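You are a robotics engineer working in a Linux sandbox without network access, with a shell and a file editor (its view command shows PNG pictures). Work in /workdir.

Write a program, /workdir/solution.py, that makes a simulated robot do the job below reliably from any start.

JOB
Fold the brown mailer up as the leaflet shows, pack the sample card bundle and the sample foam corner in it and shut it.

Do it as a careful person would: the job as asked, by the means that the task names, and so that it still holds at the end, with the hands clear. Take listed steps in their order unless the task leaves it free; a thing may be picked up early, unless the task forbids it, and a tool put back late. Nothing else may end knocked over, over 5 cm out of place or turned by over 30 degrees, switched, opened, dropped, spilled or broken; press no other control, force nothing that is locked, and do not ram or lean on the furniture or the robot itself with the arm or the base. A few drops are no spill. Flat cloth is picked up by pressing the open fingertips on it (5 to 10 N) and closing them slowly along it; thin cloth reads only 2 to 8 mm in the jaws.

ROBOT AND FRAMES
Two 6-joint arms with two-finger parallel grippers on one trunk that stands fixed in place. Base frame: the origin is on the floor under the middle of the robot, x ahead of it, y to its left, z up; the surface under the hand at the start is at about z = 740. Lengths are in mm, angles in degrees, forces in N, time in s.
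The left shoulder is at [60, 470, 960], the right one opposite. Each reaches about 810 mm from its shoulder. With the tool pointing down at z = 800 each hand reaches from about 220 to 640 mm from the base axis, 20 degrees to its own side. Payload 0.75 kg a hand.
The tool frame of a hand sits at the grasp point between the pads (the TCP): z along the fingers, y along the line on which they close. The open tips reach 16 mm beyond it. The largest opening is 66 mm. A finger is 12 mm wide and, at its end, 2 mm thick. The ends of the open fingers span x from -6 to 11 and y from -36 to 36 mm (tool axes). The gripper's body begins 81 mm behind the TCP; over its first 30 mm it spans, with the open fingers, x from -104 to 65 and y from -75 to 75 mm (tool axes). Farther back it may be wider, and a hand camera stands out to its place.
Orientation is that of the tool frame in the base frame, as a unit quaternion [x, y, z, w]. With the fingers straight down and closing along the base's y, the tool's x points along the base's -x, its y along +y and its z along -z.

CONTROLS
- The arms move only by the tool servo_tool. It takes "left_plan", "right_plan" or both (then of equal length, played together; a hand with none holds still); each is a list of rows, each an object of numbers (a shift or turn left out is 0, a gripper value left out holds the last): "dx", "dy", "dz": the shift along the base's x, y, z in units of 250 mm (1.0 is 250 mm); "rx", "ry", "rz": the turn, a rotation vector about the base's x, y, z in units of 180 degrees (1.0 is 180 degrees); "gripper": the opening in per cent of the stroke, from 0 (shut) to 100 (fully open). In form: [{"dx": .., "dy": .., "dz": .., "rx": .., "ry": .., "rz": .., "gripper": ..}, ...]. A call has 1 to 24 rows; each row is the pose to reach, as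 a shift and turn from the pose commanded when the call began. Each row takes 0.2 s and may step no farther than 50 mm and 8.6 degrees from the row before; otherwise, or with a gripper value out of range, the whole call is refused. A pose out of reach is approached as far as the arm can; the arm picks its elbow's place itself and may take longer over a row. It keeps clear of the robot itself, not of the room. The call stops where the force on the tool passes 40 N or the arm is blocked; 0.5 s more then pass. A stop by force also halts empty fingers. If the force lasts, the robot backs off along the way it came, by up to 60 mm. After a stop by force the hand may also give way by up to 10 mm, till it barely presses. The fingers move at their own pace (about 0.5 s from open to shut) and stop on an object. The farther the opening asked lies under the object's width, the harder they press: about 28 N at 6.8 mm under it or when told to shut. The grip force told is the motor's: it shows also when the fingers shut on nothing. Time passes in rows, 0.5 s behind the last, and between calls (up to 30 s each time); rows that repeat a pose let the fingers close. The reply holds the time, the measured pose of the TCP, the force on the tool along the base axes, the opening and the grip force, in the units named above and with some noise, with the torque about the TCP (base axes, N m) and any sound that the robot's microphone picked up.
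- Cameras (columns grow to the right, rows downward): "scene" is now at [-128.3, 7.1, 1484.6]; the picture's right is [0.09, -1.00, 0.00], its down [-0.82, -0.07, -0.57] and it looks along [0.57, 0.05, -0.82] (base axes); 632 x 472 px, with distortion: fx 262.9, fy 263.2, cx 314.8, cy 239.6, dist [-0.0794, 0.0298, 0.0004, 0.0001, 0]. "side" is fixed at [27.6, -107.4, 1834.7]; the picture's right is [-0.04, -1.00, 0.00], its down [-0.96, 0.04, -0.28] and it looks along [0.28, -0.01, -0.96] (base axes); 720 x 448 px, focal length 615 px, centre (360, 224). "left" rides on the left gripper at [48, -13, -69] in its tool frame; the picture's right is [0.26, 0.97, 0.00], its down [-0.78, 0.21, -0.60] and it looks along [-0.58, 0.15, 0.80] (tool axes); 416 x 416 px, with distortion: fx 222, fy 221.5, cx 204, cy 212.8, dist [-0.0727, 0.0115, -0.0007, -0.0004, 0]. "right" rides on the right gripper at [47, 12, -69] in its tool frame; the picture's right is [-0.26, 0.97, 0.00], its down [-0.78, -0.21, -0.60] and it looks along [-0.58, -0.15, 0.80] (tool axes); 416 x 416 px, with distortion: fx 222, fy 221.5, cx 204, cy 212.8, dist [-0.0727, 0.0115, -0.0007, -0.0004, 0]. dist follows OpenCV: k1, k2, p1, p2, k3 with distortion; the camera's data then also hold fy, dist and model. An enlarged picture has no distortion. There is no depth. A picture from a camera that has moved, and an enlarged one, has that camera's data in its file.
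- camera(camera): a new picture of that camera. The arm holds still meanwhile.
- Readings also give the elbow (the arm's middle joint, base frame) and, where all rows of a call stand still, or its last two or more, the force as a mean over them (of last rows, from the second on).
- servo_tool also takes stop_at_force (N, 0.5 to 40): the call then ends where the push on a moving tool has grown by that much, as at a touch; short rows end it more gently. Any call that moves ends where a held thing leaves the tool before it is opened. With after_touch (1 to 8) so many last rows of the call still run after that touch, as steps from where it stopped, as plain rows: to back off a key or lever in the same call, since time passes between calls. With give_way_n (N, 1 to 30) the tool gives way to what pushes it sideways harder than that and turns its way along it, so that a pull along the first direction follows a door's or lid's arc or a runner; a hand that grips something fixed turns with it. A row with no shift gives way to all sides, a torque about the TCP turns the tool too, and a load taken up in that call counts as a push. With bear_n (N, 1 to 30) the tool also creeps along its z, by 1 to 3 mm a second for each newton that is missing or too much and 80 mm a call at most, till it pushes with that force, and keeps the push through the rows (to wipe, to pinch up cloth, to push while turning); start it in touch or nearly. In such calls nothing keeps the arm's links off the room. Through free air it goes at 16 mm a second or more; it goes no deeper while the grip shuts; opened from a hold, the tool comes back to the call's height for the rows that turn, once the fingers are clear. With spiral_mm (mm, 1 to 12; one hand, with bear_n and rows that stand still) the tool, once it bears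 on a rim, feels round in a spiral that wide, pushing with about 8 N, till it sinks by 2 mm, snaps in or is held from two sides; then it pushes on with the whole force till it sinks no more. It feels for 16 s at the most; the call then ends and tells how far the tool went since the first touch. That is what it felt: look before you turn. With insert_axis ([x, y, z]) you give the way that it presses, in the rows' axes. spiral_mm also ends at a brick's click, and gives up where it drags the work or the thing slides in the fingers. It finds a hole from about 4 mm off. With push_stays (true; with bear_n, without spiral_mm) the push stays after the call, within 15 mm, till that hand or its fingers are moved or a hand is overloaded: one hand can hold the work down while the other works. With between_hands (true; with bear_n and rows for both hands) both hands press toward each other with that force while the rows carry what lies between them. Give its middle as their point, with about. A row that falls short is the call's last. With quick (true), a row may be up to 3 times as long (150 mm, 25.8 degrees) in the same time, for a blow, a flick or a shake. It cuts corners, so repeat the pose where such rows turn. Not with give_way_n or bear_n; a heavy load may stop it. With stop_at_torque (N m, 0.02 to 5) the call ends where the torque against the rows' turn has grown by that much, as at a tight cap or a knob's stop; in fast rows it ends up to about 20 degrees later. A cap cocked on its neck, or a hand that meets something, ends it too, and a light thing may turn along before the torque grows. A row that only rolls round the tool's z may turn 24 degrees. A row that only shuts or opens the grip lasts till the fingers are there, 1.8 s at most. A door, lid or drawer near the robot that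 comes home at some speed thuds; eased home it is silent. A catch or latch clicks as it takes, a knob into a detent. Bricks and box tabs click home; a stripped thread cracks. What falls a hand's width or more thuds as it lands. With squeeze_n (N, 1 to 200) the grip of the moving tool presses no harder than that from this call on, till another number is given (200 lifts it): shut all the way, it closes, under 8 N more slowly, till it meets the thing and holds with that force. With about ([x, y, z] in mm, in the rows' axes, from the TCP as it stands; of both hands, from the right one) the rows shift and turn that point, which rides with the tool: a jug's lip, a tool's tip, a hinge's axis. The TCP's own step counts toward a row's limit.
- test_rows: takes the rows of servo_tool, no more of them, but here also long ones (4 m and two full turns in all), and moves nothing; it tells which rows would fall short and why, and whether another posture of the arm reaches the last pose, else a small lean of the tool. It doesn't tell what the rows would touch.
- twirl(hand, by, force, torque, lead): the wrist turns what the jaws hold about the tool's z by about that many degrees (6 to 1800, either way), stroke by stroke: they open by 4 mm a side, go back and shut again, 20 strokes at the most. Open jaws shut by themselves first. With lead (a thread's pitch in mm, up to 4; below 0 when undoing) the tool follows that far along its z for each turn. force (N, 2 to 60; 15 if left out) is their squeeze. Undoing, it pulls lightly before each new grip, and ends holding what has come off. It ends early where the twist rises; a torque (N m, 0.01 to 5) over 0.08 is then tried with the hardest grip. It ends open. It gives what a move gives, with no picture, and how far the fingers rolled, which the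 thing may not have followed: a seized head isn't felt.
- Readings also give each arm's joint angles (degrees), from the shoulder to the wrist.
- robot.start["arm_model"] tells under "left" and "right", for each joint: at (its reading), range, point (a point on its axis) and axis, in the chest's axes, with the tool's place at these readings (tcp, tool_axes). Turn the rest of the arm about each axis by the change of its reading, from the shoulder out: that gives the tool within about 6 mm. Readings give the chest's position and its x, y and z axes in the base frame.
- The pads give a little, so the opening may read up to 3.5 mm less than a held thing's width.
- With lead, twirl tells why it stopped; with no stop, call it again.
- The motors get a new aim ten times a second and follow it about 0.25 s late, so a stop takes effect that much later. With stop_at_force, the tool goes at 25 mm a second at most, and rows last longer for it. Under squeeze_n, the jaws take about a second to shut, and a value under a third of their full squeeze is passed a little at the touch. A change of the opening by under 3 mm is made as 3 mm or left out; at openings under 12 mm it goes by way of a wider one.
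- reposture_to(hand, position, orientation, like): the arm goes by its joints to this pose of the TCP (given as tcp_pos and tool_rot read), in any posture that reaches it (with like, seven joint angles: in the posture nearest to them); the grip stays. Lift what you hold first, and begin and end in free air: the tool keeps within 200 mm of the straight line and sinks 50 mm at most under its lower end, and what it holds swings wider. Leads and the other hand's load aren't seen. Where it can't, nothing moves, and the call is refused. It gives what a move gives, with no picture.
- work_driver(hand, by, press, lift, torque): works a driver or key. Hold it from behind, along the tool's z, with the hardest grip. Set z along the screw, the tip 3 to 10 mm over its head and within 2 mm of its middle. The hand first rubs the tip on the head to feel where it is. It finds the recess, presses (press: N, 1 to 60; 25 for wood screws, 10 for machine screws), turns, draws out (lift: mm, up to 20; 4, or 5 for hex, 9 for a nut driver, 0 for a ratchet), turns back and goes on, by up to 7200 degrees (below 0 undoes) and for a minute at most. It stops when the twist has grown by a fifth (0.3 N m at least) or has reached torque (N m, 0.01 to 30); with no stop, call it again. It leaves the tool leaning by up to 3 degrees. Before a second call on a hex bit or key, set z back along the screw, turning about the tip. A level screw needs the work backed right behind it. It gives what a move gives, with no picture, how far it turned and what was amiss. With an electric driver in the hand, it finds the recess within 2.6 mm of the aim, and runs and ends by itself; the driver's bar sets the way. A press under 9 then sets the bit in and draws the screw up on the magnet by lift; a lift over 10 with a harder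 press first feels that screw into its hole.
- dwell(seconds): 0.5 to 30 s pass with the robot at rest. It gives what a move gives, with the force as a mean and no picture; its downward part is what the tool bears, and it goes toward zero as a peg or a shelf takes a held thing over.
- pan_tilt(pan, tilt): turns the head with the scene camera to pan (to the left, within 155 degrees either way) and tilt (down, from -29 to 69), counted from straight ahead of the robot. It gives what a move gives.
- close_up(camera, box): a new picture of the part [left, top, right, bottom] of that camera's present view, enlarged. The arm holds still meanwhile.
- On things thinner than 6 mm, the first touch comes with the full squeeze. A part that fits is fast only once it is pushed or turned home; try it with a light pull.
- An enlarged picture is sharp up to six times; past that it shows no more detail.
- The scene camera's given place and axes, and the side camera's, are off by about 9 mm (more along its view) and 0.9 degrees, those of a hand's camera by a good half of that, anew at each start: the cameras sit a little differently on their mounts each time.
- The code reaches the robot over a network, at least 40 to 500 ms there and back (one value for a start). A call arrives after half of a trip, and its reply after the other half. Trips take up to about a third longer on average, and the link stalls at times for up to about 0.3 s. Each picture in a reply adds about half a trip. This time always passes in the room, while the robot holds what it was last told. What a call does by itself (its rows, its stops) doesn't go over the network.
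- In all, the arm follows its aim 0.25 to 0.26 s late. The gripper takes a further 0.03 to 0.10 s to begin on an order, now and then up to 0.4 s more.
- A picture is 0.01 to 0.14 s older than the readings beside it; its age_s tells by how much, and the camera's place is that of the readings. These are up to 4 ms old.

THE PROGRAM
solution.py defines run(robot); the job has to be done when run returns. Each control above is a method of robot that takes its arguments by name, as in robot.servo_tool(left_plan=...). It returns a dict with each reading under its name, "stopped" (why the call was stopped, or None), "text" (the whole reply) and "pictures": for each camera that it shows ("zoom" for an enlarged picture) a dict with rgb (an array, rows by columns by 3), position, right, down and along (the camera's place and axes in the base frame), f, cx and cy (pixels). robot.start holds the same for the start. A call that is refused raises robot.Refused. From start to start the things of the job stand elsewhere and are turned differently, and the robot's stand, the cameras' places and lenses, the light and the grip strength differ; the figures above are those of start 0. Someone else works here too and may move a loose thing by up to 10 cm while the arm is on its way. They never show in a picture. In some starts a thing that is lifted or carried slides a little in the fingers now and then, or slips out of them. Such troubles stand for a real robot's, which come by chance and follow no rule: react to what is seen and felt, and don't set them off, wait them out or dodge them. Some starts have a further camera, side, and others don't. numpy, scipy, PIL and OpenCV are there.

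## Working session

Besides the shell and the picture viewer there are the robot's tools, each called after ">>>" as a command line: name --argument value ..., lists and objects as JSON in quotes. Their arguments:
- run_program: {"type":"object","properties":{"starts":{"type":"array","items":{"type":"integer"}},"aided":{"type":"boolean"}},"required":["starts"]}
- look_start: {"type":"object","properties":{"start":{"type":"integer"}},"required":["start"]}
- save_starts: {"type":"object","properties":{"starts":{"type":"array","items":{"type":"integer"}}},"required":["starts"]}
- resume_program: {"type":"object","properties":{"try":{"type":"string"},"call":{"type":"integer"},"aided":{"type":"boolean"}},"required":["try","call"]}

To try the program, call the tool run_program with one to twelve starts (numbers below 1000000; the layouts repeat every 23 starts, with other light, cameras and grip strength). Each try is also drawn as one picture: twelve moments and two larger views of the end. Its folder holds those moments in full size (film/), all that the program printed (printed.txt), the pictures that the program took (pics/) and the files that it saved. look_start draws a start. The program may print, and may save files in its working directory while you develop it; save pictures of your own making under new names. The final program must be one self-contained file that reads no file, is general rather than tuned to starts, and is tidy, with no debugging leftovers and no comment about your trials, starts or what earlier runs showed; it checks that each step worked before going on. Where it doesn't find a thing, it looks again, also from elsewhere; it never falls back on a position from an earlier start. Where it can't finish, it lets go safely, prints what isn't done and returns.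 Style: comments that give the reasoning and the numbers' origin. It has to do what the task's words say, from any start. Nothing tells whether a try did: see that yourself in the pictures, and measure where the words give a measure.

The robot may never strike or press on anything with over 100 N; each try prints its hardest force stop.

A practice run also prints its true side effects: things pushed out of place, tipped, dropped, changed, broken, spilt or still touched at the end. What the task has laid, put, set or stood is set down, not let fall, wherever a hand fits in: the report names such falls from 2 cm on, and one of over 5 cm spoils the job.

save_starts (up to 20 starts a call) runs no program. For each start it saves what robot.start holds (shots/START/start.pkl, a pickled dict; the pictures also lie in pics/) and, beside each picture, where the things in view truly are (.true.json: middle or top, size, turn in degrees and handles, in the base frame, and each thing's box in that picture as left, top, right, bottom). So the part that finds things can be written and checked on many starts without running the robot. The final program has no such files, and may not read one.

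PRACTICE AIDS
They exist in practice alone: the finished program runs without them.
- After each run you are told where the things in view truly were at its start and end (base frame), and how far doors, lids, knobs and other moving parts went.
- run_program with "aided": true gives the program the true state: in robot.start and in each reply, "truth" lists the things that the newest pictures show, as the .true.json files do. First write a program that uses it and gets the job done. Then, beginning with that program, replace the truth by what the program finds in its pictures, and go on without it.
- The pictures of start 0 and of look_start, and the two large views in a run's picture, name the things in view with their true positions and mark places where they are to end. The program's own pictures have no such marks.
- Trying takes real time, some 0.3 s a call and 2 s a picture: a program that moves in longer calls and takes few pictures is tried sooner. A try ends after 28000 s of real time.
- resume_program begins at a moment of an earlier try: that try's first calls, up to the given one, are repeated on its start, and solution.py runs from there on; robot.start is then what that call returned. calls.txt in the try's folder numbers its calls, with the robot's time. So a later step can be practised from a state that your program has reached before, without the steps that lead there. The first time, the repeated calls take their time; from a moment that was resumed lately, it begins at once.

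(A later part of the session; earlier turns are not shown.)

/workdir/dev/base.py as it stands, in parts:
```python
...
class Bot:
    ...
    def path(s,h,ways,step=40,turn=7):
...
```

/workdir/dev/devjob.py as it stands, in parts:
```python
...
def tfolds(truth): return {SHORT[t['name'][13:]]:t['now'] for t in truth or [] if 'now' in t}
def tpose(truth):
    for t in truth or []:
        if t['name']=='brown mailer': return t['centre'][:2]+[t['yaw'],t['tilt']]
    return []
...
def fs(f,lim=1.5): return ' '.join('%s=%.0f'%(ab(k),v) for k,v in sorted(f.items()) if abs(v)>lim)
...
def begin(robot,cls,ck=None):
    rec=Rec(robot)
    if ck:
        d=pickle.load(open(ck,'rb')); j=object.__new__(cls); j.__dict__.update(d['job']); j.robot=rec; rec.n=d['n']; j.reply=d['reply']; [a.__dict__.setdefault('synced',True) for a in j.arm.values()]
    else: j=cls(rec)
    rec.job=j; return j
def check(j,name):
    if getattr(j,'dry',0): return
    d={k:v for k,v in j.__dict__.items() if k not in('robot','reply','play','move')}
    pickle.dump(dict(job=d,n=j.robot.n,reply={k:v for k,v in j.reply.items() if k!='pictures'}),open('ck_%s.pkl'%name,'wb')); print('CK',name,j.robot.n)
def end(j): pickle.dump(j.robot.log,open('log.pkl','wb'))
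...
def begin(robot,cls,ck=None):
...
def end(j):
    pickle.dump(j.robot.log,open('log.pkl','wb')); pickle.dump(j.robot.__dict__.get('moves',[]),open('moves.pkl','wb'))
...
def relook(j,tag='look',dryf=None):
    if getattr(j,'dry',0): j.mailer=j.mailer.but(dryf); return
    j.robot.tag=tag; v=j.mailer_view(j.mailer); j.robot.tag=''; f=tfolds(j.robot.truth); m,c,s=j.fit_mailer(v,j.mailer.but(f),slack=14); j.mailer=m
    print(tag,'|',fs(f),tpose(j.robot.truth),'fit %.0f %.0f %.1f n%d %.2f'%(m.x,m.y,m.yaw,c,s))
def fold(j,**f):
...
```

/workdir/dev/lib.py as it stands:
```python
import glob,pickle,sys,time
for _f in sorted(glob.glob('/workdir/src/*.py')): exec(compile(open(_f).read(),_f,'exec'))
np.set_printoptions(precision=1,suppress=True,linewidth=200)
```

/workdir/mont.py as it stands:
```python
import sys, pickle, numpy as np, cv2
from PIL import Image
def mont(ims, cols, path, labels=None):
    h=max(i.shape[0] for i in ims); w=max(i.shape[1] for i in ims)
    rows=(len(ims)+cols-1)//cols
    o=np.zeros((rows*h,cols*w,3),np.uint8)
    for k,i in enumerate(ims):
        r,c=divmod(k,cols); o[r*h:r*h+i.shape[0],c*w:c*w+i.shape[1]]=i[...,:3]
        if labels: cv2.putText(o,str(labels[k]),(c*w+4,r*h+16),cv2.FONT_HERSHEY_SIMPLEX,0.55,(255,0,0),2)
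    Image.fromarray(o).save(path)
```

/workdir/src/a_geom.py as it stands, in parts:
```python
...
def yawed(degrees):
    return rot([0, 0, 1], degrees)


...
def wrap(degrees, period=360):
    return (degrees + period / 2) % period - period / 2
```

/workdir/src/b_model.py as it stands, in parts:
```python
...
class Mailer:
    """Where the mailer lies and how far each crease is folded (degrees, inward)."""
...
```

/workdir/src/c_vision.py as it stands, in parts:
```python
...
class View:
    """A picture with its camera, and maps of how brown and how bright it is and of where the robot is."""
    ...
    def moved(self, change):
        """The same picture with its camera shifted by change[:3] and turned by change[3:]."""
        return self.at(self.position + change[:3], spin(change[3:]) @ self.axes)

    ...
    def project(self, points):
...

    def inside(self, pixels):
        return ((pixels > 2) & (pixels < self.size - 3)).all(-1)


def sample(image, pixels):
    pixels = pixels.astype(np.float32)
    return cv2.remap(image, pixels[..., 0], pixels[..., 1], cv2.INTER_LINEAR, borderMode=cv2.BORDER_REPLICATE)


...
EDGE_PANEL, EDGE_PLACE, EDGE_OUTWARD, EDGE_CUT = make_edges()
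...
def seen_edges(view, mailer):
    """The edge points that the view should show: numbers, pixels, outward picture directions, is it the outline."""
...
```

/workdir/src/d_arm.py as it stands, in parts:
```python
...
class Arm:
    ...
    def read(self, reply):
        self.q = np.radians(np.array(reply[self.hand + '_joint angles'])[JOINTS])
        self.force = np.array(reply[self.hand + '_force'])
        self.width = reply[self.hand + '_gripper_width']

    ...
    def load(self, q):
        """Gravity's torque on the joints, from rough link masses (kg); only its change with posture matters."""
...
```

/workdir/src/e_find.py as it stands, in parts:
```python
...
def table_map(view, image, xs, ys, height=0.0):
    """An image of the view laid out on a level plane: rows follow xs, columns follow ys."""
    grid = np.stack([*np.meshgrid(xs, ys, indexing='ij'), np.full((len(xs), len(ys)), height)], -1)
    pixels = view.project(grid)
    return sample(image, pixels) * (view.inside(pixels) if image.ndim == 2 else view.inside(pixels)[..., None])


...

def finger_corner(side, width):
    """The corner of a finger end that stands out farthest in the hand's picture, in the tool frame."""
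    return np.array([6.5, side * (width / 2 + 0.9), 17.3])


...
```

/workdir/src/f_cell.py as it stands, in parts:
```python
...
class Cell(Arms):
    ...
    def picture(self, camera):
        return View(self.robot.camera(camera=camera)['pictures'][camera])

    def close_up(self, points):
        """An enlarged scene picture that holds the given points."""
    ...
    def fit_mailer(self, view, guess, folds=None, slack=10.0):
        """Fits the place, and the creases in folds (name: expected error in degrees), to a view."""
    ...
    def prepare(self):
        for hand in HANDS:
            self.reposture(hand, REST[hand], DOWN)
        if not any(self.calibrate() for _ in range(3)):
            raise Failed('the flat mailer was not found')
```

View /workdir/v/a.png

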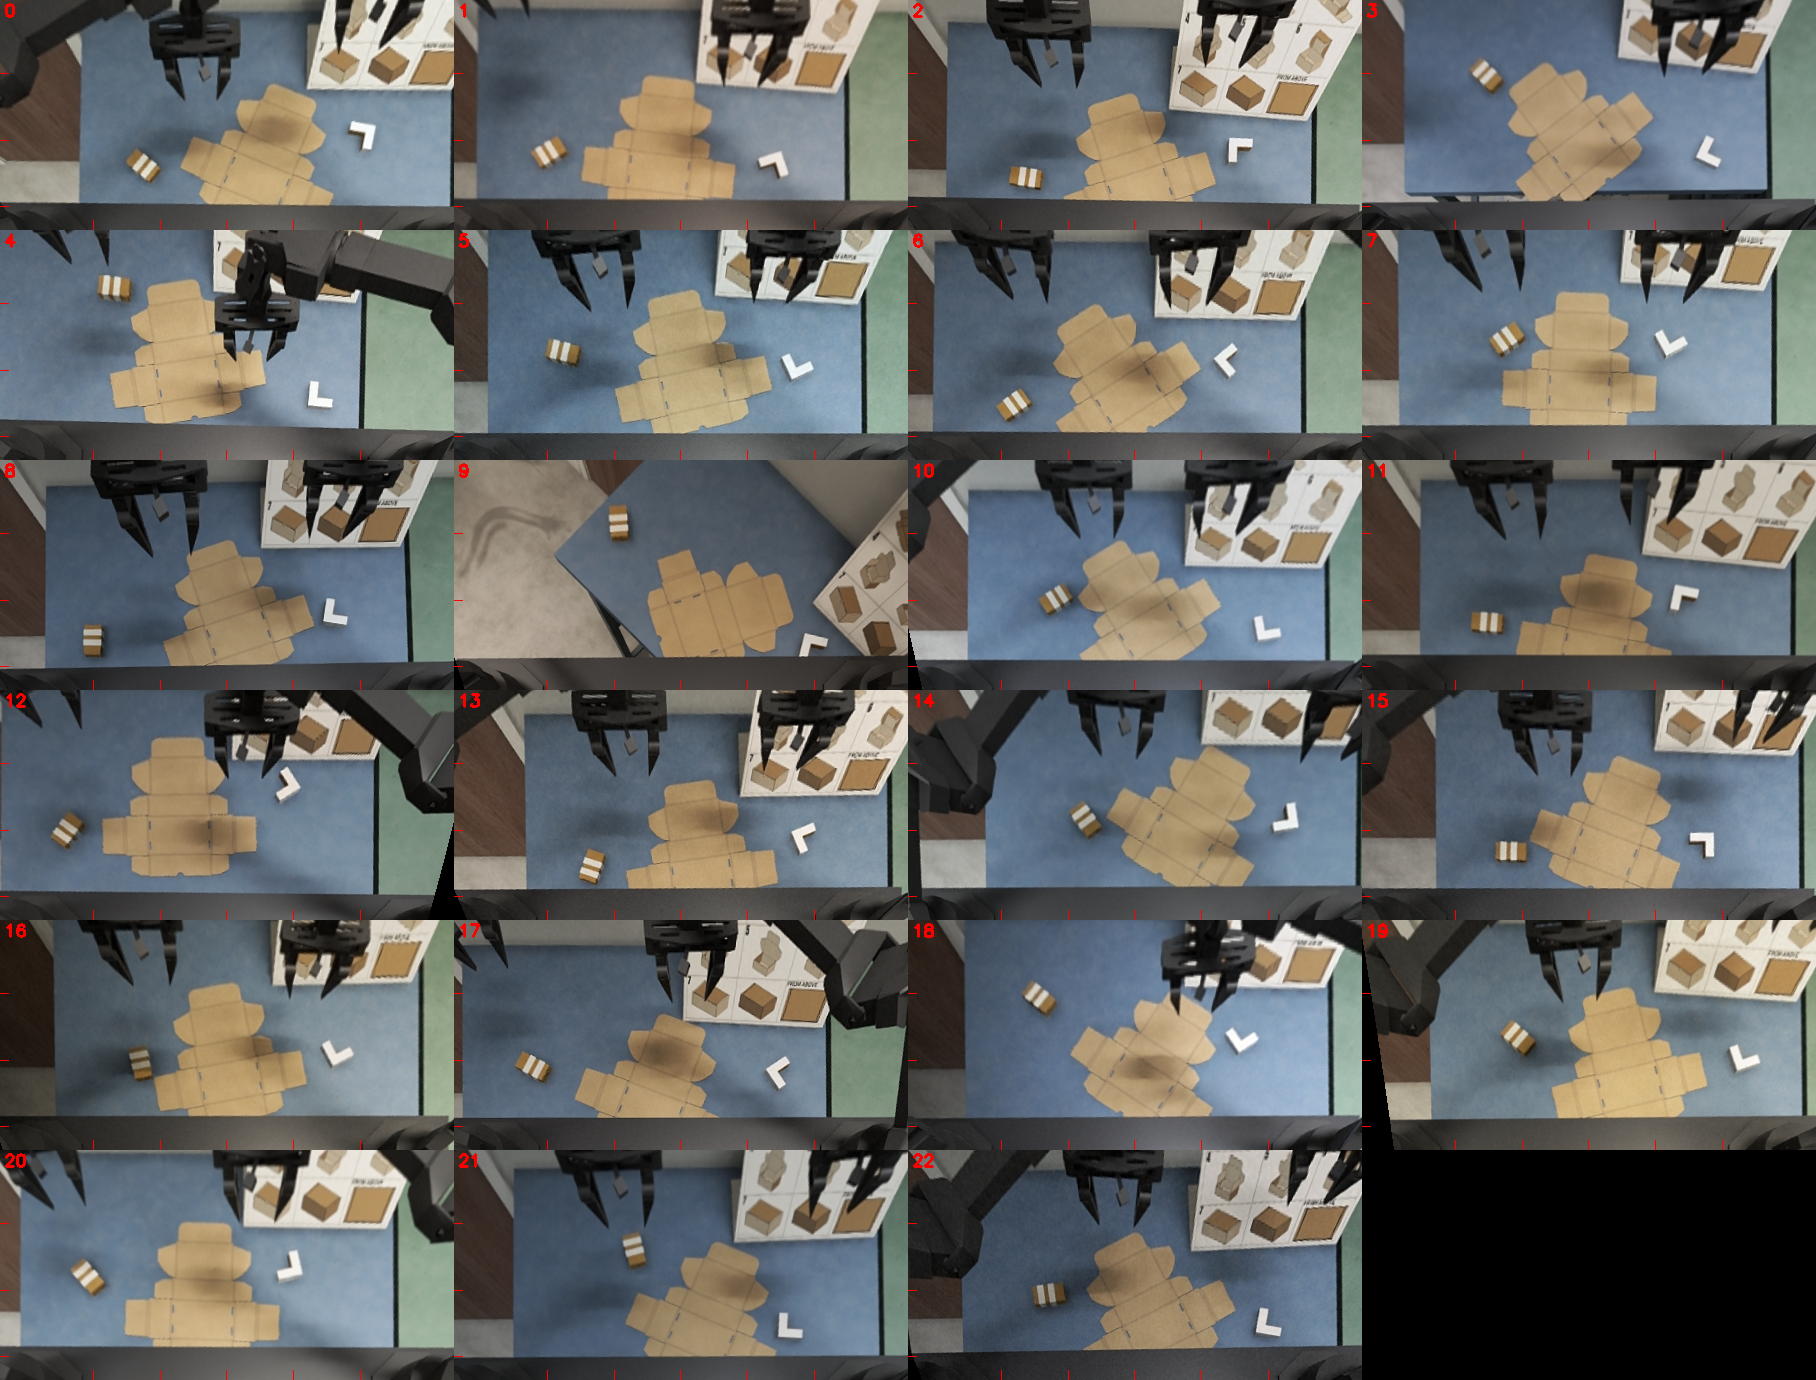

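```bash
cd /workdir; cat > solution.py <<'E'
import sys; sys.path.insert(0,'/workdir/dev')
from devjob import *
def run(robot):
    j=begin(robot,Folder)
    try:
        j.prepare(); check(j,'cal'); print(j.mailer.x,j.mailer.y,j.mailer.yaw)
        j.robot.tag='all'; j.picture('scene'); T={t['name']:t for t in j.robot.truth}
        j.robot.tag='table'; j.close_up(np.array([[250,500,0],[250,-500,0],[650,400,0],[600,-500,0]]))
        for n in ('sample card bundle','sample foam corner'):
            c=np.array(T[n]['centre'])-TABLE; j.robot.tag=n; j.close_up(c+np.array([[80,80,0],[-80,-80,0],[80,-80,0],[-80,80,0]]))
    except Failed as e: print('FAILED',e)
    finally: end(j)
E
```

```text
(no output)
```

>>> run_program --starts '[2,17,9]' --aided true

```text
start 2: the program ran to its end; ended at 61 s after 52 calls; force stops 0; side effects: none; picture: runs/084_start2/film.png
truly, at the start (base frame, mm): brown mailer middle [254.0, -22.0, 741.0], turned -71.0 degrees; sample card bundle middle [280.0, 314.0, 748.0], turned 172.0 degrees; brown mailer inside top [257.0, -21.0, 743.0], turned -71.0 degrees; sample foam corner middle [371.0, -319.0, 748.0], turned 179.0 degrees; brown mailer right inner wall middle [315.0, -207.0, 741.0], turned to 0.0 degrees (shut 90.0, open 0.0); brown mailer right back ear middle [372.0, -104.0, 741.0], turned to 0.0 degrees (shut 90.0, open 0.0); brown mailer right wall top middle [304.0, -174.0, 741.0], turned to 0.0 degrees (shut 90.0, open 0.0); brown mailer left back ear middle [299.0, 114.0, 741.0], turned to 0.0 degrees (shut 90.0, open 0.0); brown mailer right outer wall middle [293.0, -141.0, 741.0], turned to -0.0 degrees (shut 90.0, open 0.0); brown mailer left lid wing middle [386.0, 133.0, 741.0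], turned to 0.0 degrees (shut 90.0, open 0.0); brown mailer right lid wing middle [453.0, -67.0, 741.0], turned to 0.0 degrees (shut 90.0, open 0.0); brown mailer left outer wall middle [214.0, 96.0, 741.0], turned to -0.0 degrees (shut 90.0, open 0.0); brown mailer left wall top middle [203.0, 129.0, 741.0], turned to 0.0 degrees (shut 90.0, open 0.0); brown mailer left inner wall middle [192.0, 162.0, 741.0], turned to 0.0 degrees (shut 90.0, open 0.0); mailer leaflet middle [581.0, -322.0, 873.0], turned -94.0 degrees; brown mailer back wall middle [337.0, 6.0, 741.0], turned to -0.0 degrees (shut 90.0, open 0.0)
truly, at the end (base frame, mm): brown mailer middle [254.0, -22.0, 741.0], turned -71.0 degrees; sample card bundle middle [280.0, 314.0, 748.0], turned 172.0 degrees; brown mailer inside top [257.0, -21.0, 743.0], turned -71.0 degrees; sample foam corner middle [371.0, -319.0, 748.0], turned 179.0 degrees; brown mailer right inner wall middle [315.0, -207.0, 741.0], turned to 0.0 degrees (shut 90.0, open 0.0); brown mailer right wall top middle [304.0, -174.0, 741.0], turned to 0.0 degrees (shut 90.0, open 0.0); mailer leaflet middle [581.0, -322.0, 873.0], turned -94.0 degrees; brown mailer right front ear middle [208.0, -159.0, 741.0], turned to -0.0 degrees (shut 90.0, open 0.0); brown mailer right outer wall middle [293.0, -141.0, 741.0], turned to -0.0 degrees (shut 90.0, open 0.0); brown mailer left inner wall middle [192.0, 162.0, 741.0], turned to 0.0 degrees (shut 90.0, open 0.0); brown mailer left lid wing middle [386.0, 133.0, 741.0], turned to 0.0 degrees (shut 90.0, open 0.0); brown mailer left back ear middle [299.0, 114.0, 741.0], turned to 0.0 degrees (shut 90.0, open 0.0); brown mailer left wall top middle [203.0, 129.0, 741.0], turned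 to 0.0 degrees (shut 90.0, open 0.0); brown mailer right back ear middle [372.0, -104.0, 741.0], turned to 0.0 degrees (shut 90.0, open 0.0); brown mailer left outer wall middle [214.0, 96.0, 741.0], turned to -0.0 degrees (shut 90.0, open 0.0); brown mailer right lid wing middle [453.0, -67.0, 741.0], turned to 0.0 degrees (shut 90.0, open 0.0)
truly, parts that move: brown mailer right inner wall turns from 90 (shut) to 0 (open) degrees: 0 at the start, 0 to 0 on the way, 0 at the end; brown mailer right back ear turns from 90 (shut) to 0 (open) degrees: 0 at the start, 0 to 0 on the way, 0 at the end; brown mailer right wall top turns from 90 (shut) to 0 (open) degrees: 0 at the start, 0 to 0 on the way, 0 at the end; brown mailer left back ear turns from 90 (shut) to 0 (open) degrees: 0 at the start, 0 to 0 on the way, 0 at the end; brown mailer right outer wall turns from 90 (shut) to 0 (open) degrees: -0 at the start, -0 to -0 on the way, -0 at the end; brown mailer left lid wing turns from 90 (shut) to 0 (open) degrees: 0 at the start, 0 to 0 on the way, 0 at the end; brown mailer right lid wing turns from 90 (shut) to 0 (open) degrees: 0 at the start, 0 to 0 on the way, 0 at the end; brown mailer left outer wall turns from 90 (shut) to 0 (open) degrees: -0 at the start, -0 to -0 on the way, -0 at the end
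CK cal 48
257.7932891048032 -21.499704537251134 -71.56118468261951

start 17: the program ran to its end; ended at 77 s after 52 calls; force stops 0; side effects: none; picture: runs/084_start17/film.png
truly, at the start (base frame, mm): brown mailer middle [248.0, 89.0, 741.0], turned -111.0 degrees; sample card bundle middle [371.0, 436.0, 748.0], turned 152.0 degrees; brown mailer inside top [251.0, 88.0, 743.0], turned -111.0 degrees; sample foam corner middle [351.0, -303.0, 748.0], turned -146.0 degrees; brown mailer right lid wing middle [374.0, -71.0, 741.0], turned to 0.0 degrees (shut 90.0, open 0.0); brown mailer right back ear middle [289.0, -49.0, 741.0], turned to 0.0 degrees (shut 90.0, open 0.0); brown mailer lid middle [411.0, 28.0, 741.0], turned to -0.0 degrees (shut 90.0, open 0.0); brown mailer back wall middle [330.0, 58.0, 741.0], turned to -0.0 degrees (shut 90.0, open 0.0); brown mailer tuck flap middle [489.0, -1.0, 741.0], turned to -0.0 degrees (shut 90.0, open 0.0); brown mailer right outer wall middle [204.0, -28.0, 741.0], turned to -0.0 degrees (shut 90.0, open 0.0); brown mailer left inner wall middle [316.0, 271.0, 741.0], turned to 0.0 degrees (shut 90.0, open 0.0); brown mailer right wall top middle [192.0, -61.0, 741.0], turned to 0.0 degrees (shut 90.0, open 0.0); brown mailer left lid wing middle [448.0, 126.0, 741.0], turned to 0.0 degrees (shut 90.0, open 0.0); brown mailer left back ear middle [369.0, 166.0, 741.0], turned to 0.0 degrees (shut 90.0, open 0.0); brown mailer left wall top middle [304.0, 239.0, 741.0], turned to 0.0 degrees (shut 90.0, open 0.0); brown mailer right inner wall middle [180.0, -93.0, 741.0], turned to 0.0 degrees (shut 90.0, open 0.0)
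truly, at the end (base frame, mm): brown mailer middle [248.0, 89.0, 741.0], turned -111.0 degrees; sample card bundle middle [371.0, 436.0, 748.0], turned 152.0 degrees; brown mailer inside top [251.0, 88.0, 743.0], turned -111.0 degrees; sample foam corner middle [351.0, -303.0, 748.0], turned -146.0 degrees; brown mailer left inner wall middle [316.0, 271.0, 741.0], turned to 0.0 degrees (shut 90.0, open 0.0); brown mailer left wall top middle [304.0, 239.0, 741.0], turned to 0.0 degrees (shut 90.0, open 0.0); brown mailer left outer wall middle [292.0, 206.0, 741.0], turned to -0.0 degrees (shut 90.0, open 0.0); brown mailer left front ear middle [207.0, 227.0, 741.0], turned to -0.0 degrees (shut 90.0, open 0.0); brown mailer left back ear middle [369.0, 166.0, 741.0], turned to 0.0 degrees (shut 90.0, open 0.0); mailer leaflet middle [600.0, -225.0, 873.0], turned -93.0 degrees; brown mailer left lid wing middle [448.0, 126.0, 741.0], turned to 0.0 degrees (shut 90.0, open 0.0); brown mailer front wall middle [166.0, 120.0, 741.0], turned to 0.0 degrees (shut 90.0, open 0.0); brown mailer right inner wall middle [180.0, -93.0, 741.0], turned to 0.0 degrees (shut 90.0, open 0.0); brown mailer right lid wing middle [374.0, -71.0, 741.0], turned to 0.0 degrees (shut 90.0, open 0.0); brown mailer back wall middle [330.0, 58.0, 741.0], turned to -0.0 degrees (shut 90.0, open 0.0); brown mailer right back ear middle [289.0, -49.0, 741.0], turned to 0.0 degrees (shut 90.0, open 0.0)
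truly, parts that move: brown mailer right lid wing turns from 90 (shut) to 0 (open) degrees: 0 at the start, 0 to 0 on the way, 0 at the end; brown mailer right back ear turns from 90 (shut) to 0 (open) degrees: 0 at the start, 0 to 0 on the way, 0 at the end; brown mailer lid turns from 90 (shut) to 0 (open) degrees: -0 at the start, -0 to -0 on the way, -0 at the end; brown mailer back wall turns from 90 (shut) to 0 (open) degrees: -0 at the start, -0 to -0 on the way, -0 at the end; brown mailer tuck flap turns from 90 (shut) to 0 (open) degrees: -0 at the start, -0 to -0 on the way, -0 at the end; brown mailer right outer wall turns from 90 (shut) to 0 (open) degrees: -0 at the start, -0 to -0 on the way, -0 at the end; brown mailer left inner wall turns from 90 (shut) to 0 (open) degrees: 0 at the start, 0 to 0 on the way, 0 at the end; brown mailer right wall top turns from 90 (shut) to 0 (open) degrees: 0 at the start, 0 to 0 on the way, 0 at the end
CK cal 48
251.62693858611482 88.71147064609852 -110.66607767198057

start 9: the program ran to its end; ended at 58 s after 52 calls; force stops 0; side effects: none; picture: runs/084_start9/film.png
truly, at the start (base frame, mm): brown mailer middle [311.0, -40.0, 741.0], turned -162.0 degrees; sample card bundle middle [613.0, 189.0, 748.0], turned 93.0 degrees; brown mailer inside top [312.0, -43.0, 743.0], turned -162.0 degrees; sample foam corner middle [239.0, -383.0, 748.0], turned 166.0 degrees; mailer leaflet middle [296.0, -602.0, 873.0], turned -135.0 degrees; brown mailer tuck flap middle [389.0, -285.0, 741.0], turned to -0.0 degrees (shut 90.0, open 0.0); brown mailer lid middle [364.0, -206.0, 741.0], turned to -0.0 degrees (shut 90.0, open 0.0); brown mailer right lid wing middle [264.0, -238.0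, 741.0], turned to 0.0 degrees (shut 90.0, open 0.0); brown mailer left lid wing middle [464.0, -174.0, 741.0], turned to 0.0 degrees (shut 90.0, open 0.0)
truly, at the end (base frame, mm): brown mailer middle [311.0, -40.0, 741.0], turned -162.0 degrees; sample card bundle middle [613.0, 189.0, 748.0], turned 93.0 degrees; brown mailer inside top [312.0, -43.0, 743.0], turned -162.0 degrees; sample foam corner middle [239.0, -383.0, 748.0], turned 166.0 degrees; mailer leaflet middle [296.0, -602.0, 873.0], turned -135.0 degrees; brown mailer tuck flap middle [389.0, -285.0, 741.0], turned to -0.0 degrees (shut 90.0, open 0.0); brown mailer right lid wing middle [264.0, -238.0, 741.0], turned to 0.0 degrees (shut 90.0, open 0.0); brown mailer lid middle [364.0, -206.0, 741.0], turned to -0.0 degrees (shut 90.0, open 0.0); brown mailer right back ear middle [228.0, -157.0, 741.0], turned to 0.0 degrees (shut 90.0, open 0.0); brown mailer back wall middle [338.0, -124.0, 741.0], turned to -0.0 degrees (shut 90.0, open 0.0); brown mailer left lid wing middle [464.0, -174.0, 741.0], turned to 0.0 degrees (shut 90.0, open 0.0); brown mailer left front ear middle [394.0, 78.0, 741.0], turned to -0.0 degrees (shut 90.0, open 0.0); brown mailer right outer wall middle [192.0, -78.0, 741.0], turned to -0.0 degrees (shut 90.0, open 0.0); brown mailer left back ear middle [447.0, -87.0, 741.0], turned to 0.0 degrees (shut 90.0, open 0.0); brown mailer front wall middle [284.0, 44.0, 741.0], turned to 0.0 degrees (shut 90.0, open 0.0)
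truly, parts that move: brown mailer tuck flap turns from 90 (shut) to 0 (open) degrees: -0 at the start, -0 to -0 on the way, -0 at the end; brown mailer lid turns from 90 (shut) to 0 (open) degrees: -0 at the start, -0 to -0 on the way, -0 at the end; brown mailer right lid wing turns from 90 (shut) to 0 (open) degrees: 0 at the start, 0 to 0 on the way, 0 at the end; brown mailer left lid wing turns from 90 (shut) to 0 (open) degrees: 0 at the start, 0 to 0 on the way, 0 at the end; brown mailer left front ear turns from 90 (shut) to 0 (open) degrees: -0 at the start, -0 to -0 on the way, -0 at the end; brown mailer front wall turns from 90 (shut) to 0 (open) degrees: 0 at the start, 0 to 0 on the way, 0 at the end; brown mailer right back ear turns from 90 (shut) to 0 (open) degrees: 0 at the start, 0 to 0 on the way, 0 at the end; brown mailer back wall turns from 90 (shut) to 0 (open) degrees: -0 at the start, -0 to -0 on the way, -0 at the end
CK cal 48
313.485367838403 -40.06768579128334 -162.05763632962515
```

```bash
cd /workdir; cat > dev/t23.py <<'E'
from lib import *
import sys,json; sys.path.insert(0,'/workdir')
from mont import *
ims=[]
def local(v,c,yaw,h,half=60,cell=0.5):
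    g=np.arange(-half,half,cell); P=np.stack([*np.meshgrid(g,g[::-1]),np.zeros((len(g),len(g)))],-1)@yawed(yaw).T+[c[0],c[1],h]
    return v.project(P)
for k in (-2,-1):
  for st in (2,17,9):
    p=pickle.load(open('/workdir/runs/084_start%d/log.pkl'%st,'rb'))[k][1]; v=View(p).moved(p['scene_error']); t={t['name']:t for t in p['truth']}[p['tag']]
    im=sample(p['rgb'],local(v,np.array(t['centre'][:2])+[3,0],t['yaw'],17,70,0.4)).copy()
    for a in range(0,351,25): im[a:a+1,:6]=(255,0,0); im[:6,a:a+1]=(255,0,0)
    ims.append(im)
mont(ims,3,'/workdir/v/a.png',[str(i) for i in range(23)])
E
cd dev; python3 t23.py && echo ok
```

```text
ok
```

View /workdir/v/a.png

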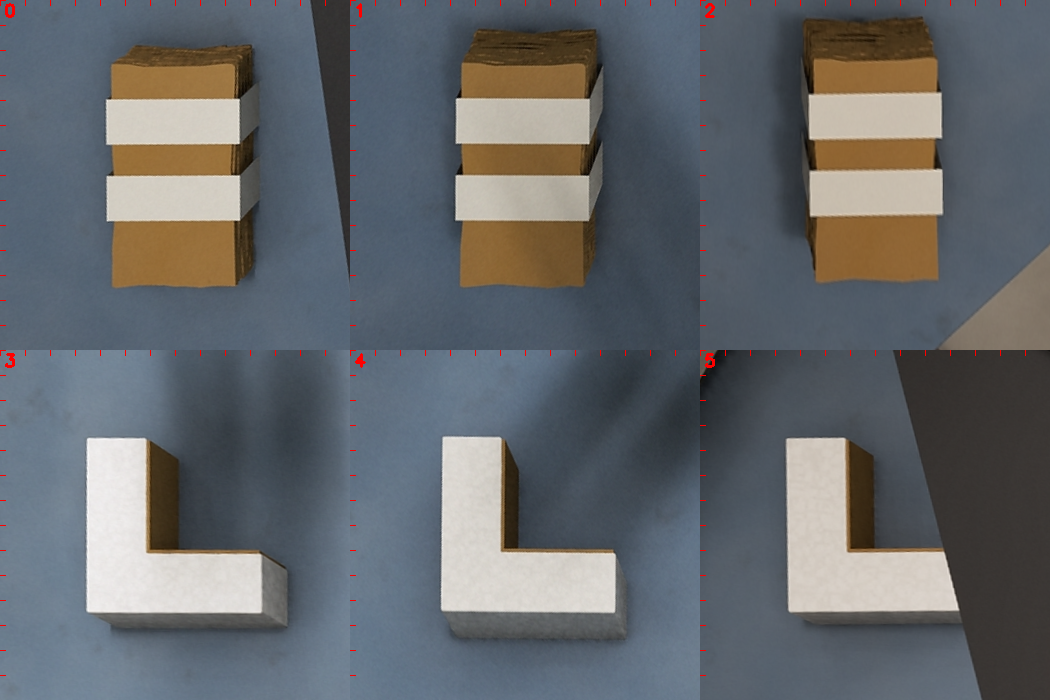

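```bash
cd /workdir; python3 - <<'E'
s=open('src/e_find.py').read()
a=s.index('def finger_corner')
new='''THICK = 17.0                         # height of both things to be packed
BLUE, CARD, WHITE = (85, 110, 140), (170, 135, 90), (215, 215, 210)


def block(x0, x1, y0, y1):
    return np.array([(x0, y0), (x1, y0), (x1, y1), (x0, y1)], float)


# Each thing from above, as coloured blocks in mm.
LOOKS = {'card bundle': [(block(-25, 25, -45, 45), (160, 110, 55)), (block(-26.5, 26.5, 12.3, 30.5), WHITE),
                         (block(-26.5, 26.5, -18.2, 0), WHITE)],
         'foam corner': [(block(-35, 35, -35, -11), WHITE), (block(-35, -11, -35, 35), WHITE)]}


class Thing:
    """One of the things to be packed, where it lies, and how well the picture matched it (1 at best)."""

    def __init__(self, name, x, y, yaw, match=1.0):
        self.name, self.middle, self.yaw, self.match = name, np.array([x, y, 0.0]), yaw, match

    def world(self, point):
        return np.asarray(point, float) @ yawed(self.yaw).T + self.middle

    def corners(self):
        flat = np.vstack([corners for corners, _ in LOOKS[self.name]])
        return self.world(np.c_[flat, np.zeros(len(flat))])


def match_thing(view, name, near, reach, cell, yaws, top, ground):
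    """Slides and turns a drawing of the thing over a map of the plane of its top face."""
    half = int(62 / cell)
    xs, ys = (near[k] + cell * np.arange(-int(reach[k] / cell) - half, int(reach[k] / cell) + half + 1) for k in (0, 1))
    colours = cv2.GaussianBlur(view.rgb, (0, 0), max(0.3, 0.4 * cell * view.data['f'] / np.linalg.norm(view.position - [*near[:2], top])))
    image = table_map(view, colours, xs, ys, top)
    seen = table_map(view, 1 - view.robot, xs, ys, top) > 0.5
    if seen.mean() < 0.2:
        return Thing(name, *near[:2], 0, 0.0)
    image[~seen] = np.median(image[seen], 0)
    foot = (view.position - near)[:2] * THICK / (view.position[2] - top + THICK)     # where the sides show
    best = Thing(name, *near[:2], 0, 0.0)
    for yaw in yaws:
        drawing = np.full((2 * half + 1, 2 * half + 1, 3), ground, np.uint8)
        for shade, shifts in ((0.55, (0 * foot, foot)), (1, (0 * foot,))):
            for corners, colour in LOOKS[name]:
                points = np.vstack([corners @ yawed(yaw)[:2, :2].T + shift for shift in shifts]) / cell + half
                hull = cv2.convexHull(np.round(16 * points[:, ::-1]).astype(np.int32))
                cv2.fillConvexPoly(drawing, hull, [shade * c for c in colour], cv2.LINE_AA, 4)
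        scores = cv2.matchTemplate(image, cv2.GaussianBlur(drawing.astype(np.float32), (0, 0), 0.8), cv2.TM_CCOEFF_NORMED)
        _, score, _, (column, row) = cv2.minMaxLoc(np.nan_to_num(scores))
        if score > best.match:
            best = Thing(name, xs[row + half], ys[column + half], yaw, score)
    return best


def find_thing(view, name, near, reach, top=THICK, ground=BLUE):
    thing = match_thing(view, name, near, reach, 3, range(0, 360, 8), top, ground)
    return match_thing(view, name, thing.middle, (9, 9), 1, thing.yaw + np.arange(-9, 9.1, 1.5), top, ground)


'''
s=s[:a]+new+s[a:]
open('src/e_find.py','w').write(s)
E
cat > dev/t24.py <<'E'
from lib import *
import json
t0=time.time()
for st in range(23):
    s=pickle.load(open('/workdir/shots/%d/start.pkl'%st,'rb')); v=View(s['pictures']['scene'])
    T={t['name']:t for t in json.load(open('/workdir/shots/%d/pics/000_scene.true.json'%st))['things']}
    o=''
    for n,y in (('card bundle',300),('foam corner',-300)):
        t=T['sample '+n]; f=find_thing(v,n,np.array([460,y,0]),(270,330)); g=find_thing(v,n,np.array([460,-y,0]),(270,330))
        o+=' | %s %.0f m%.2f other %.2f'%((f.middle[:2]-t['centre'][:2]).round(),wrap(f.yaw-t['yaw']),f.match,g.match)
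    print(st,o)
print(time.time()-t0)
for st in (2,17,9):
  L=pickle.load(open('/workdir/runs/084_start%d/log.pkl'%st,'rb'))
  for k,n in ((-2,'card bundle'),(-1,'foam corner')):
    p=L[k][1]; v=View(p).moved(p['scene_error']); t={t['name']:t for t in p['truth']}[p['tag']]
    f=find_thing(v,n,np.array(t['centre'])-TABLE+[10,-8,0],(30,30)); print(st,n,(f.middle[:2]-t['centre'][:2]).round(),wrap(f.yaw-t['yaw']),'%.2f'%f.match)
E
cd dev; python3 t24.py
```

```text
0  | [-10. -10.] 0 m0.89 other 0.48 | [-12. -20.] 1 m0.89 other 0.63
1  | [0. 6.] 0 m0.92 other 0.45 | [-2.  2.] -1 m0.86 other 0.62
2  | [1. 8.] -1 m0.91 other 0.38 | [-12.   9.] -2 m0.87 other 0.64
3  | [-10.   5.] -1 m0.92 other 0.54 | [ 1. 10.] 1 m0.94 other 0.63
4  | [30.  0.] -2 m0.92 other 0.53 | [ 8. -2.] -2 m0.92 other 0.60
5  | [-3. 20.] 0 m0.91 other 0.54 | [-6.  5.] -0 m0.92 other 0.62
6  | [-7.  0.] 0 m0.93 other 0.50 | [-10.  -3.] 1 m0.93 other 0.61
7  | [18. 10.] 0 m0.94 other 0.55 | [17.  1.] 0 m0.94 other 0.56
8  | [-28.  -5.] 1 m0.90 other 0.53 | [-16.   4.] 2 m0.91 other 0.55
9  | [ 8. -5.] 2 m0.90 other 0.53 | [12. -5.] -1 m0.91 other 0.59
10  | [-6.  2.] 0 m0.90 other 0.57 | [-5. 18.] 0 m0.94 other 0.63
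11  | [11.  2.] 0 m0.91 other 0.44 | [12. -4.] 0 m0.94 other 0.64
12  | [ 0. 18.] -0 m0.91 other 0.40 | [-6.  6.] -1 m0.93 other 0.62
13  | [ 4. 10.] 1 m0.94 other 0.46 | [ 6. 19.] 1 m0.93 other 0.60
14  | [11. -4.] 1 m0.89 other 0.49 | [ 16. -14.] -1 m0.93 other 0.57
15  | [5. 4.] 0 m0.89 other 0.45 | [4. 9.] 1 m0.90 other 0.62
16  | [13. 10.] -0 m0.72 other 0.54 | [11. 14.] -0 m0.91 other 0.46
17  | [1. 1.] 0 m0.94 other 0.51 | [2. 6.] 0 m0.93 other 0.49
18  | [6. 8.] 0 m0.89 other 0.56 | [10. 12.] 0 m0.93 other 0.62
19  | [ 7. 18.] 1 m0.86 other 0.53 | [11.  6.] 2 m0.89 other 0.57
20  | [11. 10.] 1 m0.89 other 0.53 | [ 8. -3.] 0 m0.95 other 0.63
21  | [-24.   0.] 1 m0.92 other 0.53 | [-19.   0.] 1 m0.93 other 0.63
22  | [ 3. 11.] 1 m0.92 other 0.53 | [12. -5.] 2 m0.95 other 0.57
35.40398073196411
2 card bundle [4. 0.] -0.5 0.94
2 foam corner [4. 0.] 0.0 0.87
17 card bundle [4. 0.] 0.0 0.93
17 foam corner [ 2. -1.] -1.0 0.90
9 card bundle [1. 0.] 1.5 0.92
9 foam corner [3. 0.] 0.5 0.92
```

```bash
cd /workdir; cat > dev/ds.py <<'E'
from devjob import *
import sys
def dataset(runs,tags=('look',)):
    out=[]
    for r in runs:
        for d in sorted(glob.glob('/workdir/runs/%03d_*'%r)):
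            if not os.path.exists(d+'/log.pkl'): continue
            for i,(k,p) in enumerate(pickle.load(open(d+'/log.pkl','rb'))):
                if k=='scene_zoom' and p.get('truth') and p.get('mailer') and p.get('tag','').startswith(tags) and tpose(p['truth']) and tpose(p['truth'])[3]<3:
                    x,y,yaw,_=tpose(p['truth']); M=Mailer(*p['mailer']); f=tfolds(p['truth'])
                    out.append((d.split('/')[-1]+':%d'%i,p,Mailer(x+4.5,y-1,yaw,M.folds|f),f))
    return out
if __name__=='__main__':
    D=dataset(range(42,84)); print(len(D))
    for n,p,M,f in D: print(n,fs(M.folds,4),len(f))
E
cd dev; python3 ds.py | cut -c1-130
```

```text
42
042_start12:4 front=24 li=25 12
042_start12:7 front=24 li=25 12
043_start12:2 front=24 li=25 12
044_start12:4 front=24 li=25 12
044_start12:9 front=24 li=25 12
044_start12:14 front=24 li=25 12
045_start12:4 front=24 li=25 12
045_start12:9 front=24 li=25 12
045_start12:14 front=24 li=25 12
045_start12:19 front=24 li=25 12
047_start12:2 front=24 li=25 12
047_start12:5 back=19 front=23 li=24 12
048_start12:6 back=19 front=22 li=24 12
048_start12:14 back=18 front=22 li=24 12
049_start12:0 front=24 li=25 12
049_start12:1 front=24 li=25 12
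049_start12:2 back=15 front=20 li=24 12
049_start12:10 back=67 front=20 li=24 lid=-4 12
051_start12:1 back=59 front=20 li=24 12
051_start12:2 back=59 front=20 li=24 12
051_start12:3 back=59 front=20 li=24 12
051_start12:6 back=59 front=20 li=24 ri=25 12
054_start12:0 back=53 front=84 lfe=-36 li=24 rfe=-36 ri=25 12
054_start12:9 back=53 front=84 lbe=82 lfe=93 li=24 rfe=-36 ri=25 12
054_start12:18 back=53 front=78 lbe=82 lfe=93 li=24 rbe=77 rfe=91 ri=25 12
055_start12:5 back=54 front=78 lbe=82 lfe=93 li=24 rbe=77 rfe=91 ri=28 ro=38 12
069_start12:11 back=90 front=90 lbe=82 lfe=93 li=24 rbe=90 rfe=90 ri=85 ro=90 rt=95 12
070_start12:15 back=90 front=90 lbe=86 lfe=89 li=71 lo=51 lt=36 rbe=90 rfe=90 ri=85 ro=90 rt=95 12
071_start12:8 back=90 front=90 lbe=90 lfe=90 li=86 lo=90 lt=94 rbe=90 rfe=90 ri=85 ro=90 rt=95 12
073_start12:7 back=90 front=90 lbe=90 lfe=90 li=108 lo=90 lt=71 rbe=90 rfe=90 ri=85 ro=90 rt=94 12
076_start12:4 back=90 front=90 lbe=82 lfe=93 li=24 rbe=90 rfe=90 ri=101 ro=90 rt=79 12
077_start12:3 back=90 front=90 lbe=90 lfe=90 li=97 lo=90 lt=82 rbe=90 rfe=90 ri=86 ro=90 rt=94 12
077_start12:5 back=90 front=90 lbe=90 lfe=90 li=85 lo=90 lt=95 rbe=90 rfe=90 ri=86 ro=90 rt=94 12
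077_start12:10 back=90 front=90 lbe=90 lfe=90 li=85 lo=90 lt=95 rbe=90 rfe=90 ri=86 ro=90 rt=94 rw=23 12
077_start12:14 back=90 front=90 lbe=90 lfe=90 li=86 lo=90 lt=94 lw=94 rbe=90 rfe=90 ri=85 ro=90 rt=95 rw=23 12
078_start12:3 back=90 front=90 lbe=90 lfe=90 li=85 lo=90 lt=95 lw=93 rbe=90 rfe=90 ri=86 ro=90 rt=94 rw=24 12
079_start12:3 back=89 front=90 lbe=90 lfe=90 li=85 lo=90 lt=95 lw=93 rbe=90 rfe=90 ri=86 ro=90 rt=94 rw=93 12
080_start12:5 back=89 front=90 lbe=90 lfe=90 li=86 lo=90 lt=94 lw=104 lid=10 rbe=90 rfe=90 ri=104 ro=90 rt=75 rw=93 12
081_start12:5 back=90 flap=64 front=90 lbe=90 lfe=90 li=86 lo=90 lt=94 lw=104 rbe=90 rfe=90 ri=85 ro=90 rt=94 rw=93 12
081_start12:12 back=90 flap=66 front=90 lbe=90 lfe=90 li=86 lo=90 lt=94 lw=103 lid=7 rbe=90 rfe=90 ri=85 ro=90 rt=94 rw=93 11
082_start12:9 back=91 flap=63 front=90 lbe=90 lfe=90 li=86 lo=90 lt=94 lw=103 rbe=90 rfe=90 ri=85 ro=90 rt=94 rw=93 12
083_start12:8 back=91 flap=88 front=89 lbe=90 lfe=90 li=86 lo=90 lt=94 lw=103 lid=91 rbe=90 rfe=90 ri=86 ro=90 rt=94 rw=93 12
```

```bash
cd /workdir; cat >> src/c_vision.py <<'E'
def carried(name):
    """Numbers of a panel and of all that hang on it."""
    names = [name]
    for other, panel in PANELS.items():
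        if panel['parent'] in names:
            names.append(other)
    return [list(PANELS).index(n) for n in names]


def contrast(view, scale):
    """Structure tensor (xx, xy, yy) of the colours' logarithms, per mm; scale is in pixels per mm."""
    logs = cv2.GaussianBlur(np.log(view.rgb + 20), (0, 0), 0.5 * scale)
    dy, dx = np.gradient(logs * scale, axis=(0, 1))
    return cv2.GaussianBlur(np.dstack([(dx * dx).mean(2), (dx * dy).mean(2), (dy * dy).mean(2)]), (0, 0), 1.0 * scale)


def edge_support(view, tensor, mailer, name):
    """How well the picture bears out the free edges and the outline of a panel and of what hangs on it."""
    chosen, pixels, across, outline = seen_edges(view, mailer)
    keep = np.isin(EDGE_PANEL[chosen], carried(name)) & (EDGE_CUT[chosen] | outline)
    if not keep.any():
        return 0.0
    pixels, (nx, ny), outline = pixels[keep, None], across[keep].T, outline[keep]
    xx, xy, yy = sample(tensor, pixels)[:, 0].T
    sharp = np.sqrt(np.maximum(xx * nx * nx + 2 * xy * nx * ny + yy * ny * ny, 0))
    gap = across[keep, None] * 3.5 * view.scale(mailer)
    inner, outer = sample(view.brown, pixels - gap)[:, 0], sample(view.brown, pixels + gap)[:, 0]
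    support = np.minimum(sharp / 0.06, 1) + outline * np.clip((inner - outer) / 0.12, 0, 1) - 0.5 * (1 + outline) - (inner < 0.04)
    return float(support @ (sample(view.robot, pixels)[:, 0] < 0.1))


E
python3 - <<'E'
s=open('/workdir/src/c_vision.py').read()
s=s.replace('''    def inside(self, pixels):''','''    def scale(self, mailer):
        """Pixels per mm at the mailer."""
        return self.data['f'] / np.linalg.norm(self.position - mailer.world([0, 0, 0]))

    def inside(self, pixels):''')
open('/workdir/src/c_vision.py','w').write(s)
E
cat > dev/t25.py <<'E'
from ds import *
D=dataset([42,47,49,51,54,55,69,70,73,76,77,79,80,81,83])
j=object.__new__(Cell); t0=time.time()
R={'front':(0,110),'back':(0,100),'inner':(0,130),'ear':(-60,130),'outer':(0,95),'wing':(0,130),'flap':(0,120),'lid':(-20,95),'top':(0,110)}
for n,p,M,f in D:
    v=View(p).moved(p['scene_error']); m,c,s=j.fit_mailer(v,M,slack=5); T=contrast(v,v.scale(m)); o=[]
    for name in f:
        lo,hi=R[name.split()[-1]]; A=np.arange(lo,hi+1,3.); S=np.array([edge_support(v,T,m.but({name:a}),name) for a in A]); k=S.argmax()
        far=S[abs(A-A[k])>20].max()
        if abs(A[k]-f[name])>6 or S[k]-far<4: o.append('%s %.0f>%.0f(%.0f/%.0f)'%(ab(name),f[name],A[k],S[k],far))
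    print(n[:3],n.split(':')[1],'%.0f %.0f %.1f'%(m.x-M.x,m.y-M.y,m.yaw-M.yaw),' '.join(o))
print(time.time()-t0)
E
cd dev; python3 t25.py
```

```text
042 4 -0 0 -0.7 
042 7 -0 -0 -0.3 
047 2 -0 1 -0.6 
047 5 -1 -1 -0.0 lw -0>39(2/0) lbe 1>12(7/2) li 24>63(3/0) lt -0>36(10/1) lfe -0>6(18/0) flap -0>0(2/2)
049 0 -1 0 -0.1 
049 1 -0 1 -0.1 
049 2 -1 1 -0.6 lfe -0>6(21/0)
049 10 1 2 -0.9 li 24>0(3/1) lt -1>0(1/0) lfe -0>90(1/0)
051 1 0 1 -0.3 
051 2 0 0 0.1 rbe 0>-6(30/5) rw -1>96(0/-14)
051 3 0 -0 -0.4 rbe 0>-9(30/10) rw -1>96(0/-15)
051 6 0 0 -0.2 rbe 0>-6(30/9) rw -1>96(0/-14)
054 0 -1 0 -0.1 lbe 0>9(23/20) lw 1>0(28/25) rbe 0>-6(30/25)
054 9 -1 -0 0.1 lw 1>30(16/10) rbe 0>-6(30/18) rw -1>96(0/-4)
054 18 -0 0 -0.2 lw 1>0(35/33)
055 5 0 -2 0.1 
069 11 1 -2 0.5 lfe 93>81(14/5) rfe 90>102(5/3) rt 95>24(47/36)
070 15 1 -2 0.9 lw 1>90(0/-5) lfe 89>24(7/2) lbe 86>12(11/10) rw -1>99(0/-21) rfe 90>99(9/6) flap -0>45(0/-25)
073 7 1 -1 0.6 lt 71>78(39/15) li 108>117(34/-3) lbe 90>78(12/-1) rfe 90>102(6/4) rt 94>12(45/39)
076 4 1 -1 0.0 lfe 93>81(13/5) rt 79>9(44/38) rfe 90>99(6/2)
077 3 1 -2 1.1 lw -1>84(0/-22) lt 82>90(23/10) li 97>105(21/-1) lbe 90>81(4/-2) rt 94>93(30/29) rfe 90>123(7/6) flap -0>42(0/-9)
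077 5 2 -2 1.1 lw -1>84(0/-13) lt 95>102(15/12) li 85>93(19/-1) lbe 90>81(4/-2) rt 94>12(32/32) rfe 90>108(6/5)
077 10 0 3 -1.1 lw -1>6(7/0) lt 95>24(46/38) lfe 90>99(9/8) lbe 90>96(12/-2) rt 94>27(18/10) rfe 90>96(6/1) ri 86>102(28/2) rbe 90>75(15/1)
077 14 -1 -2 1.4 lt 94>108(28/21) lfe 90>96(6/0) li 86>99(24/-1) lbe 90>75(18/0) rt 95>3(38/38) rfe 90>99(9/7)
079 3 1 -2 0.1 lt 95>33(25/16) li 85>99(23/-1) rt 94>93(36/34)
080 5 1 -1 -0.4 lt 94>102(54/34) rt 75>6(37/27) lfe 90>81(13/-2) li 86>93(30/-0)
081 5 1 -3 -0.3 lt 94>27(22/9) lw 104>105(22/19) li 86>102(19/3) rw 93>105(20/13)
081 12 -0 -3 -0.1 lt 94>30(30/20) lw 103>96(5/3) li 86>105(12/8) rw 93>105(21/18) front 90>90(80/79)
083 8 0 -2 -0.4 lt 94>45(35/30) li 86>102(17/9) lw 103>66(16/0) rt 94>21(52/33) ri 86>6(8/4) rw 93>69(10/1) lid 91>52(70/54)
85.91968441009521
```

```bash
cd /workdir; cat > dev/t26.py <<'E'
from ds import *
sys.path.insert(0,'/workdir')
from mont import *
D={n:(p,M,f) for n,p,M,f in dataset([54,77,81,83])}
ims=[]
for n in ('077_start12:5','081_start12:5','083_start12:8'):
    p,M,f=D[n]; v=View(p).moved(p['scene_error']); im=cv2.resize(p['rgb'],None,fx=1.3,fy=1.3,interpolation=cv2.INTER_CUBIC)
    ch,px,ac,ol=seen_edges(v,M)
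    for q,o in zip((px+0.5)*1.3,ol): cv2.circle(im,tuple(q.astype(int)),1,(255,0,0) if o else (0,255,255),-1)
    ims.append(im[:,100:-100]); print(v.scale(M))
mont(ims,3,'/workdir/v/a.png',['','',''])
E
cd dev; python3 t26.py
```

```text
1.3612964173949398
1.2807813631000977
1.4291345343278288
```

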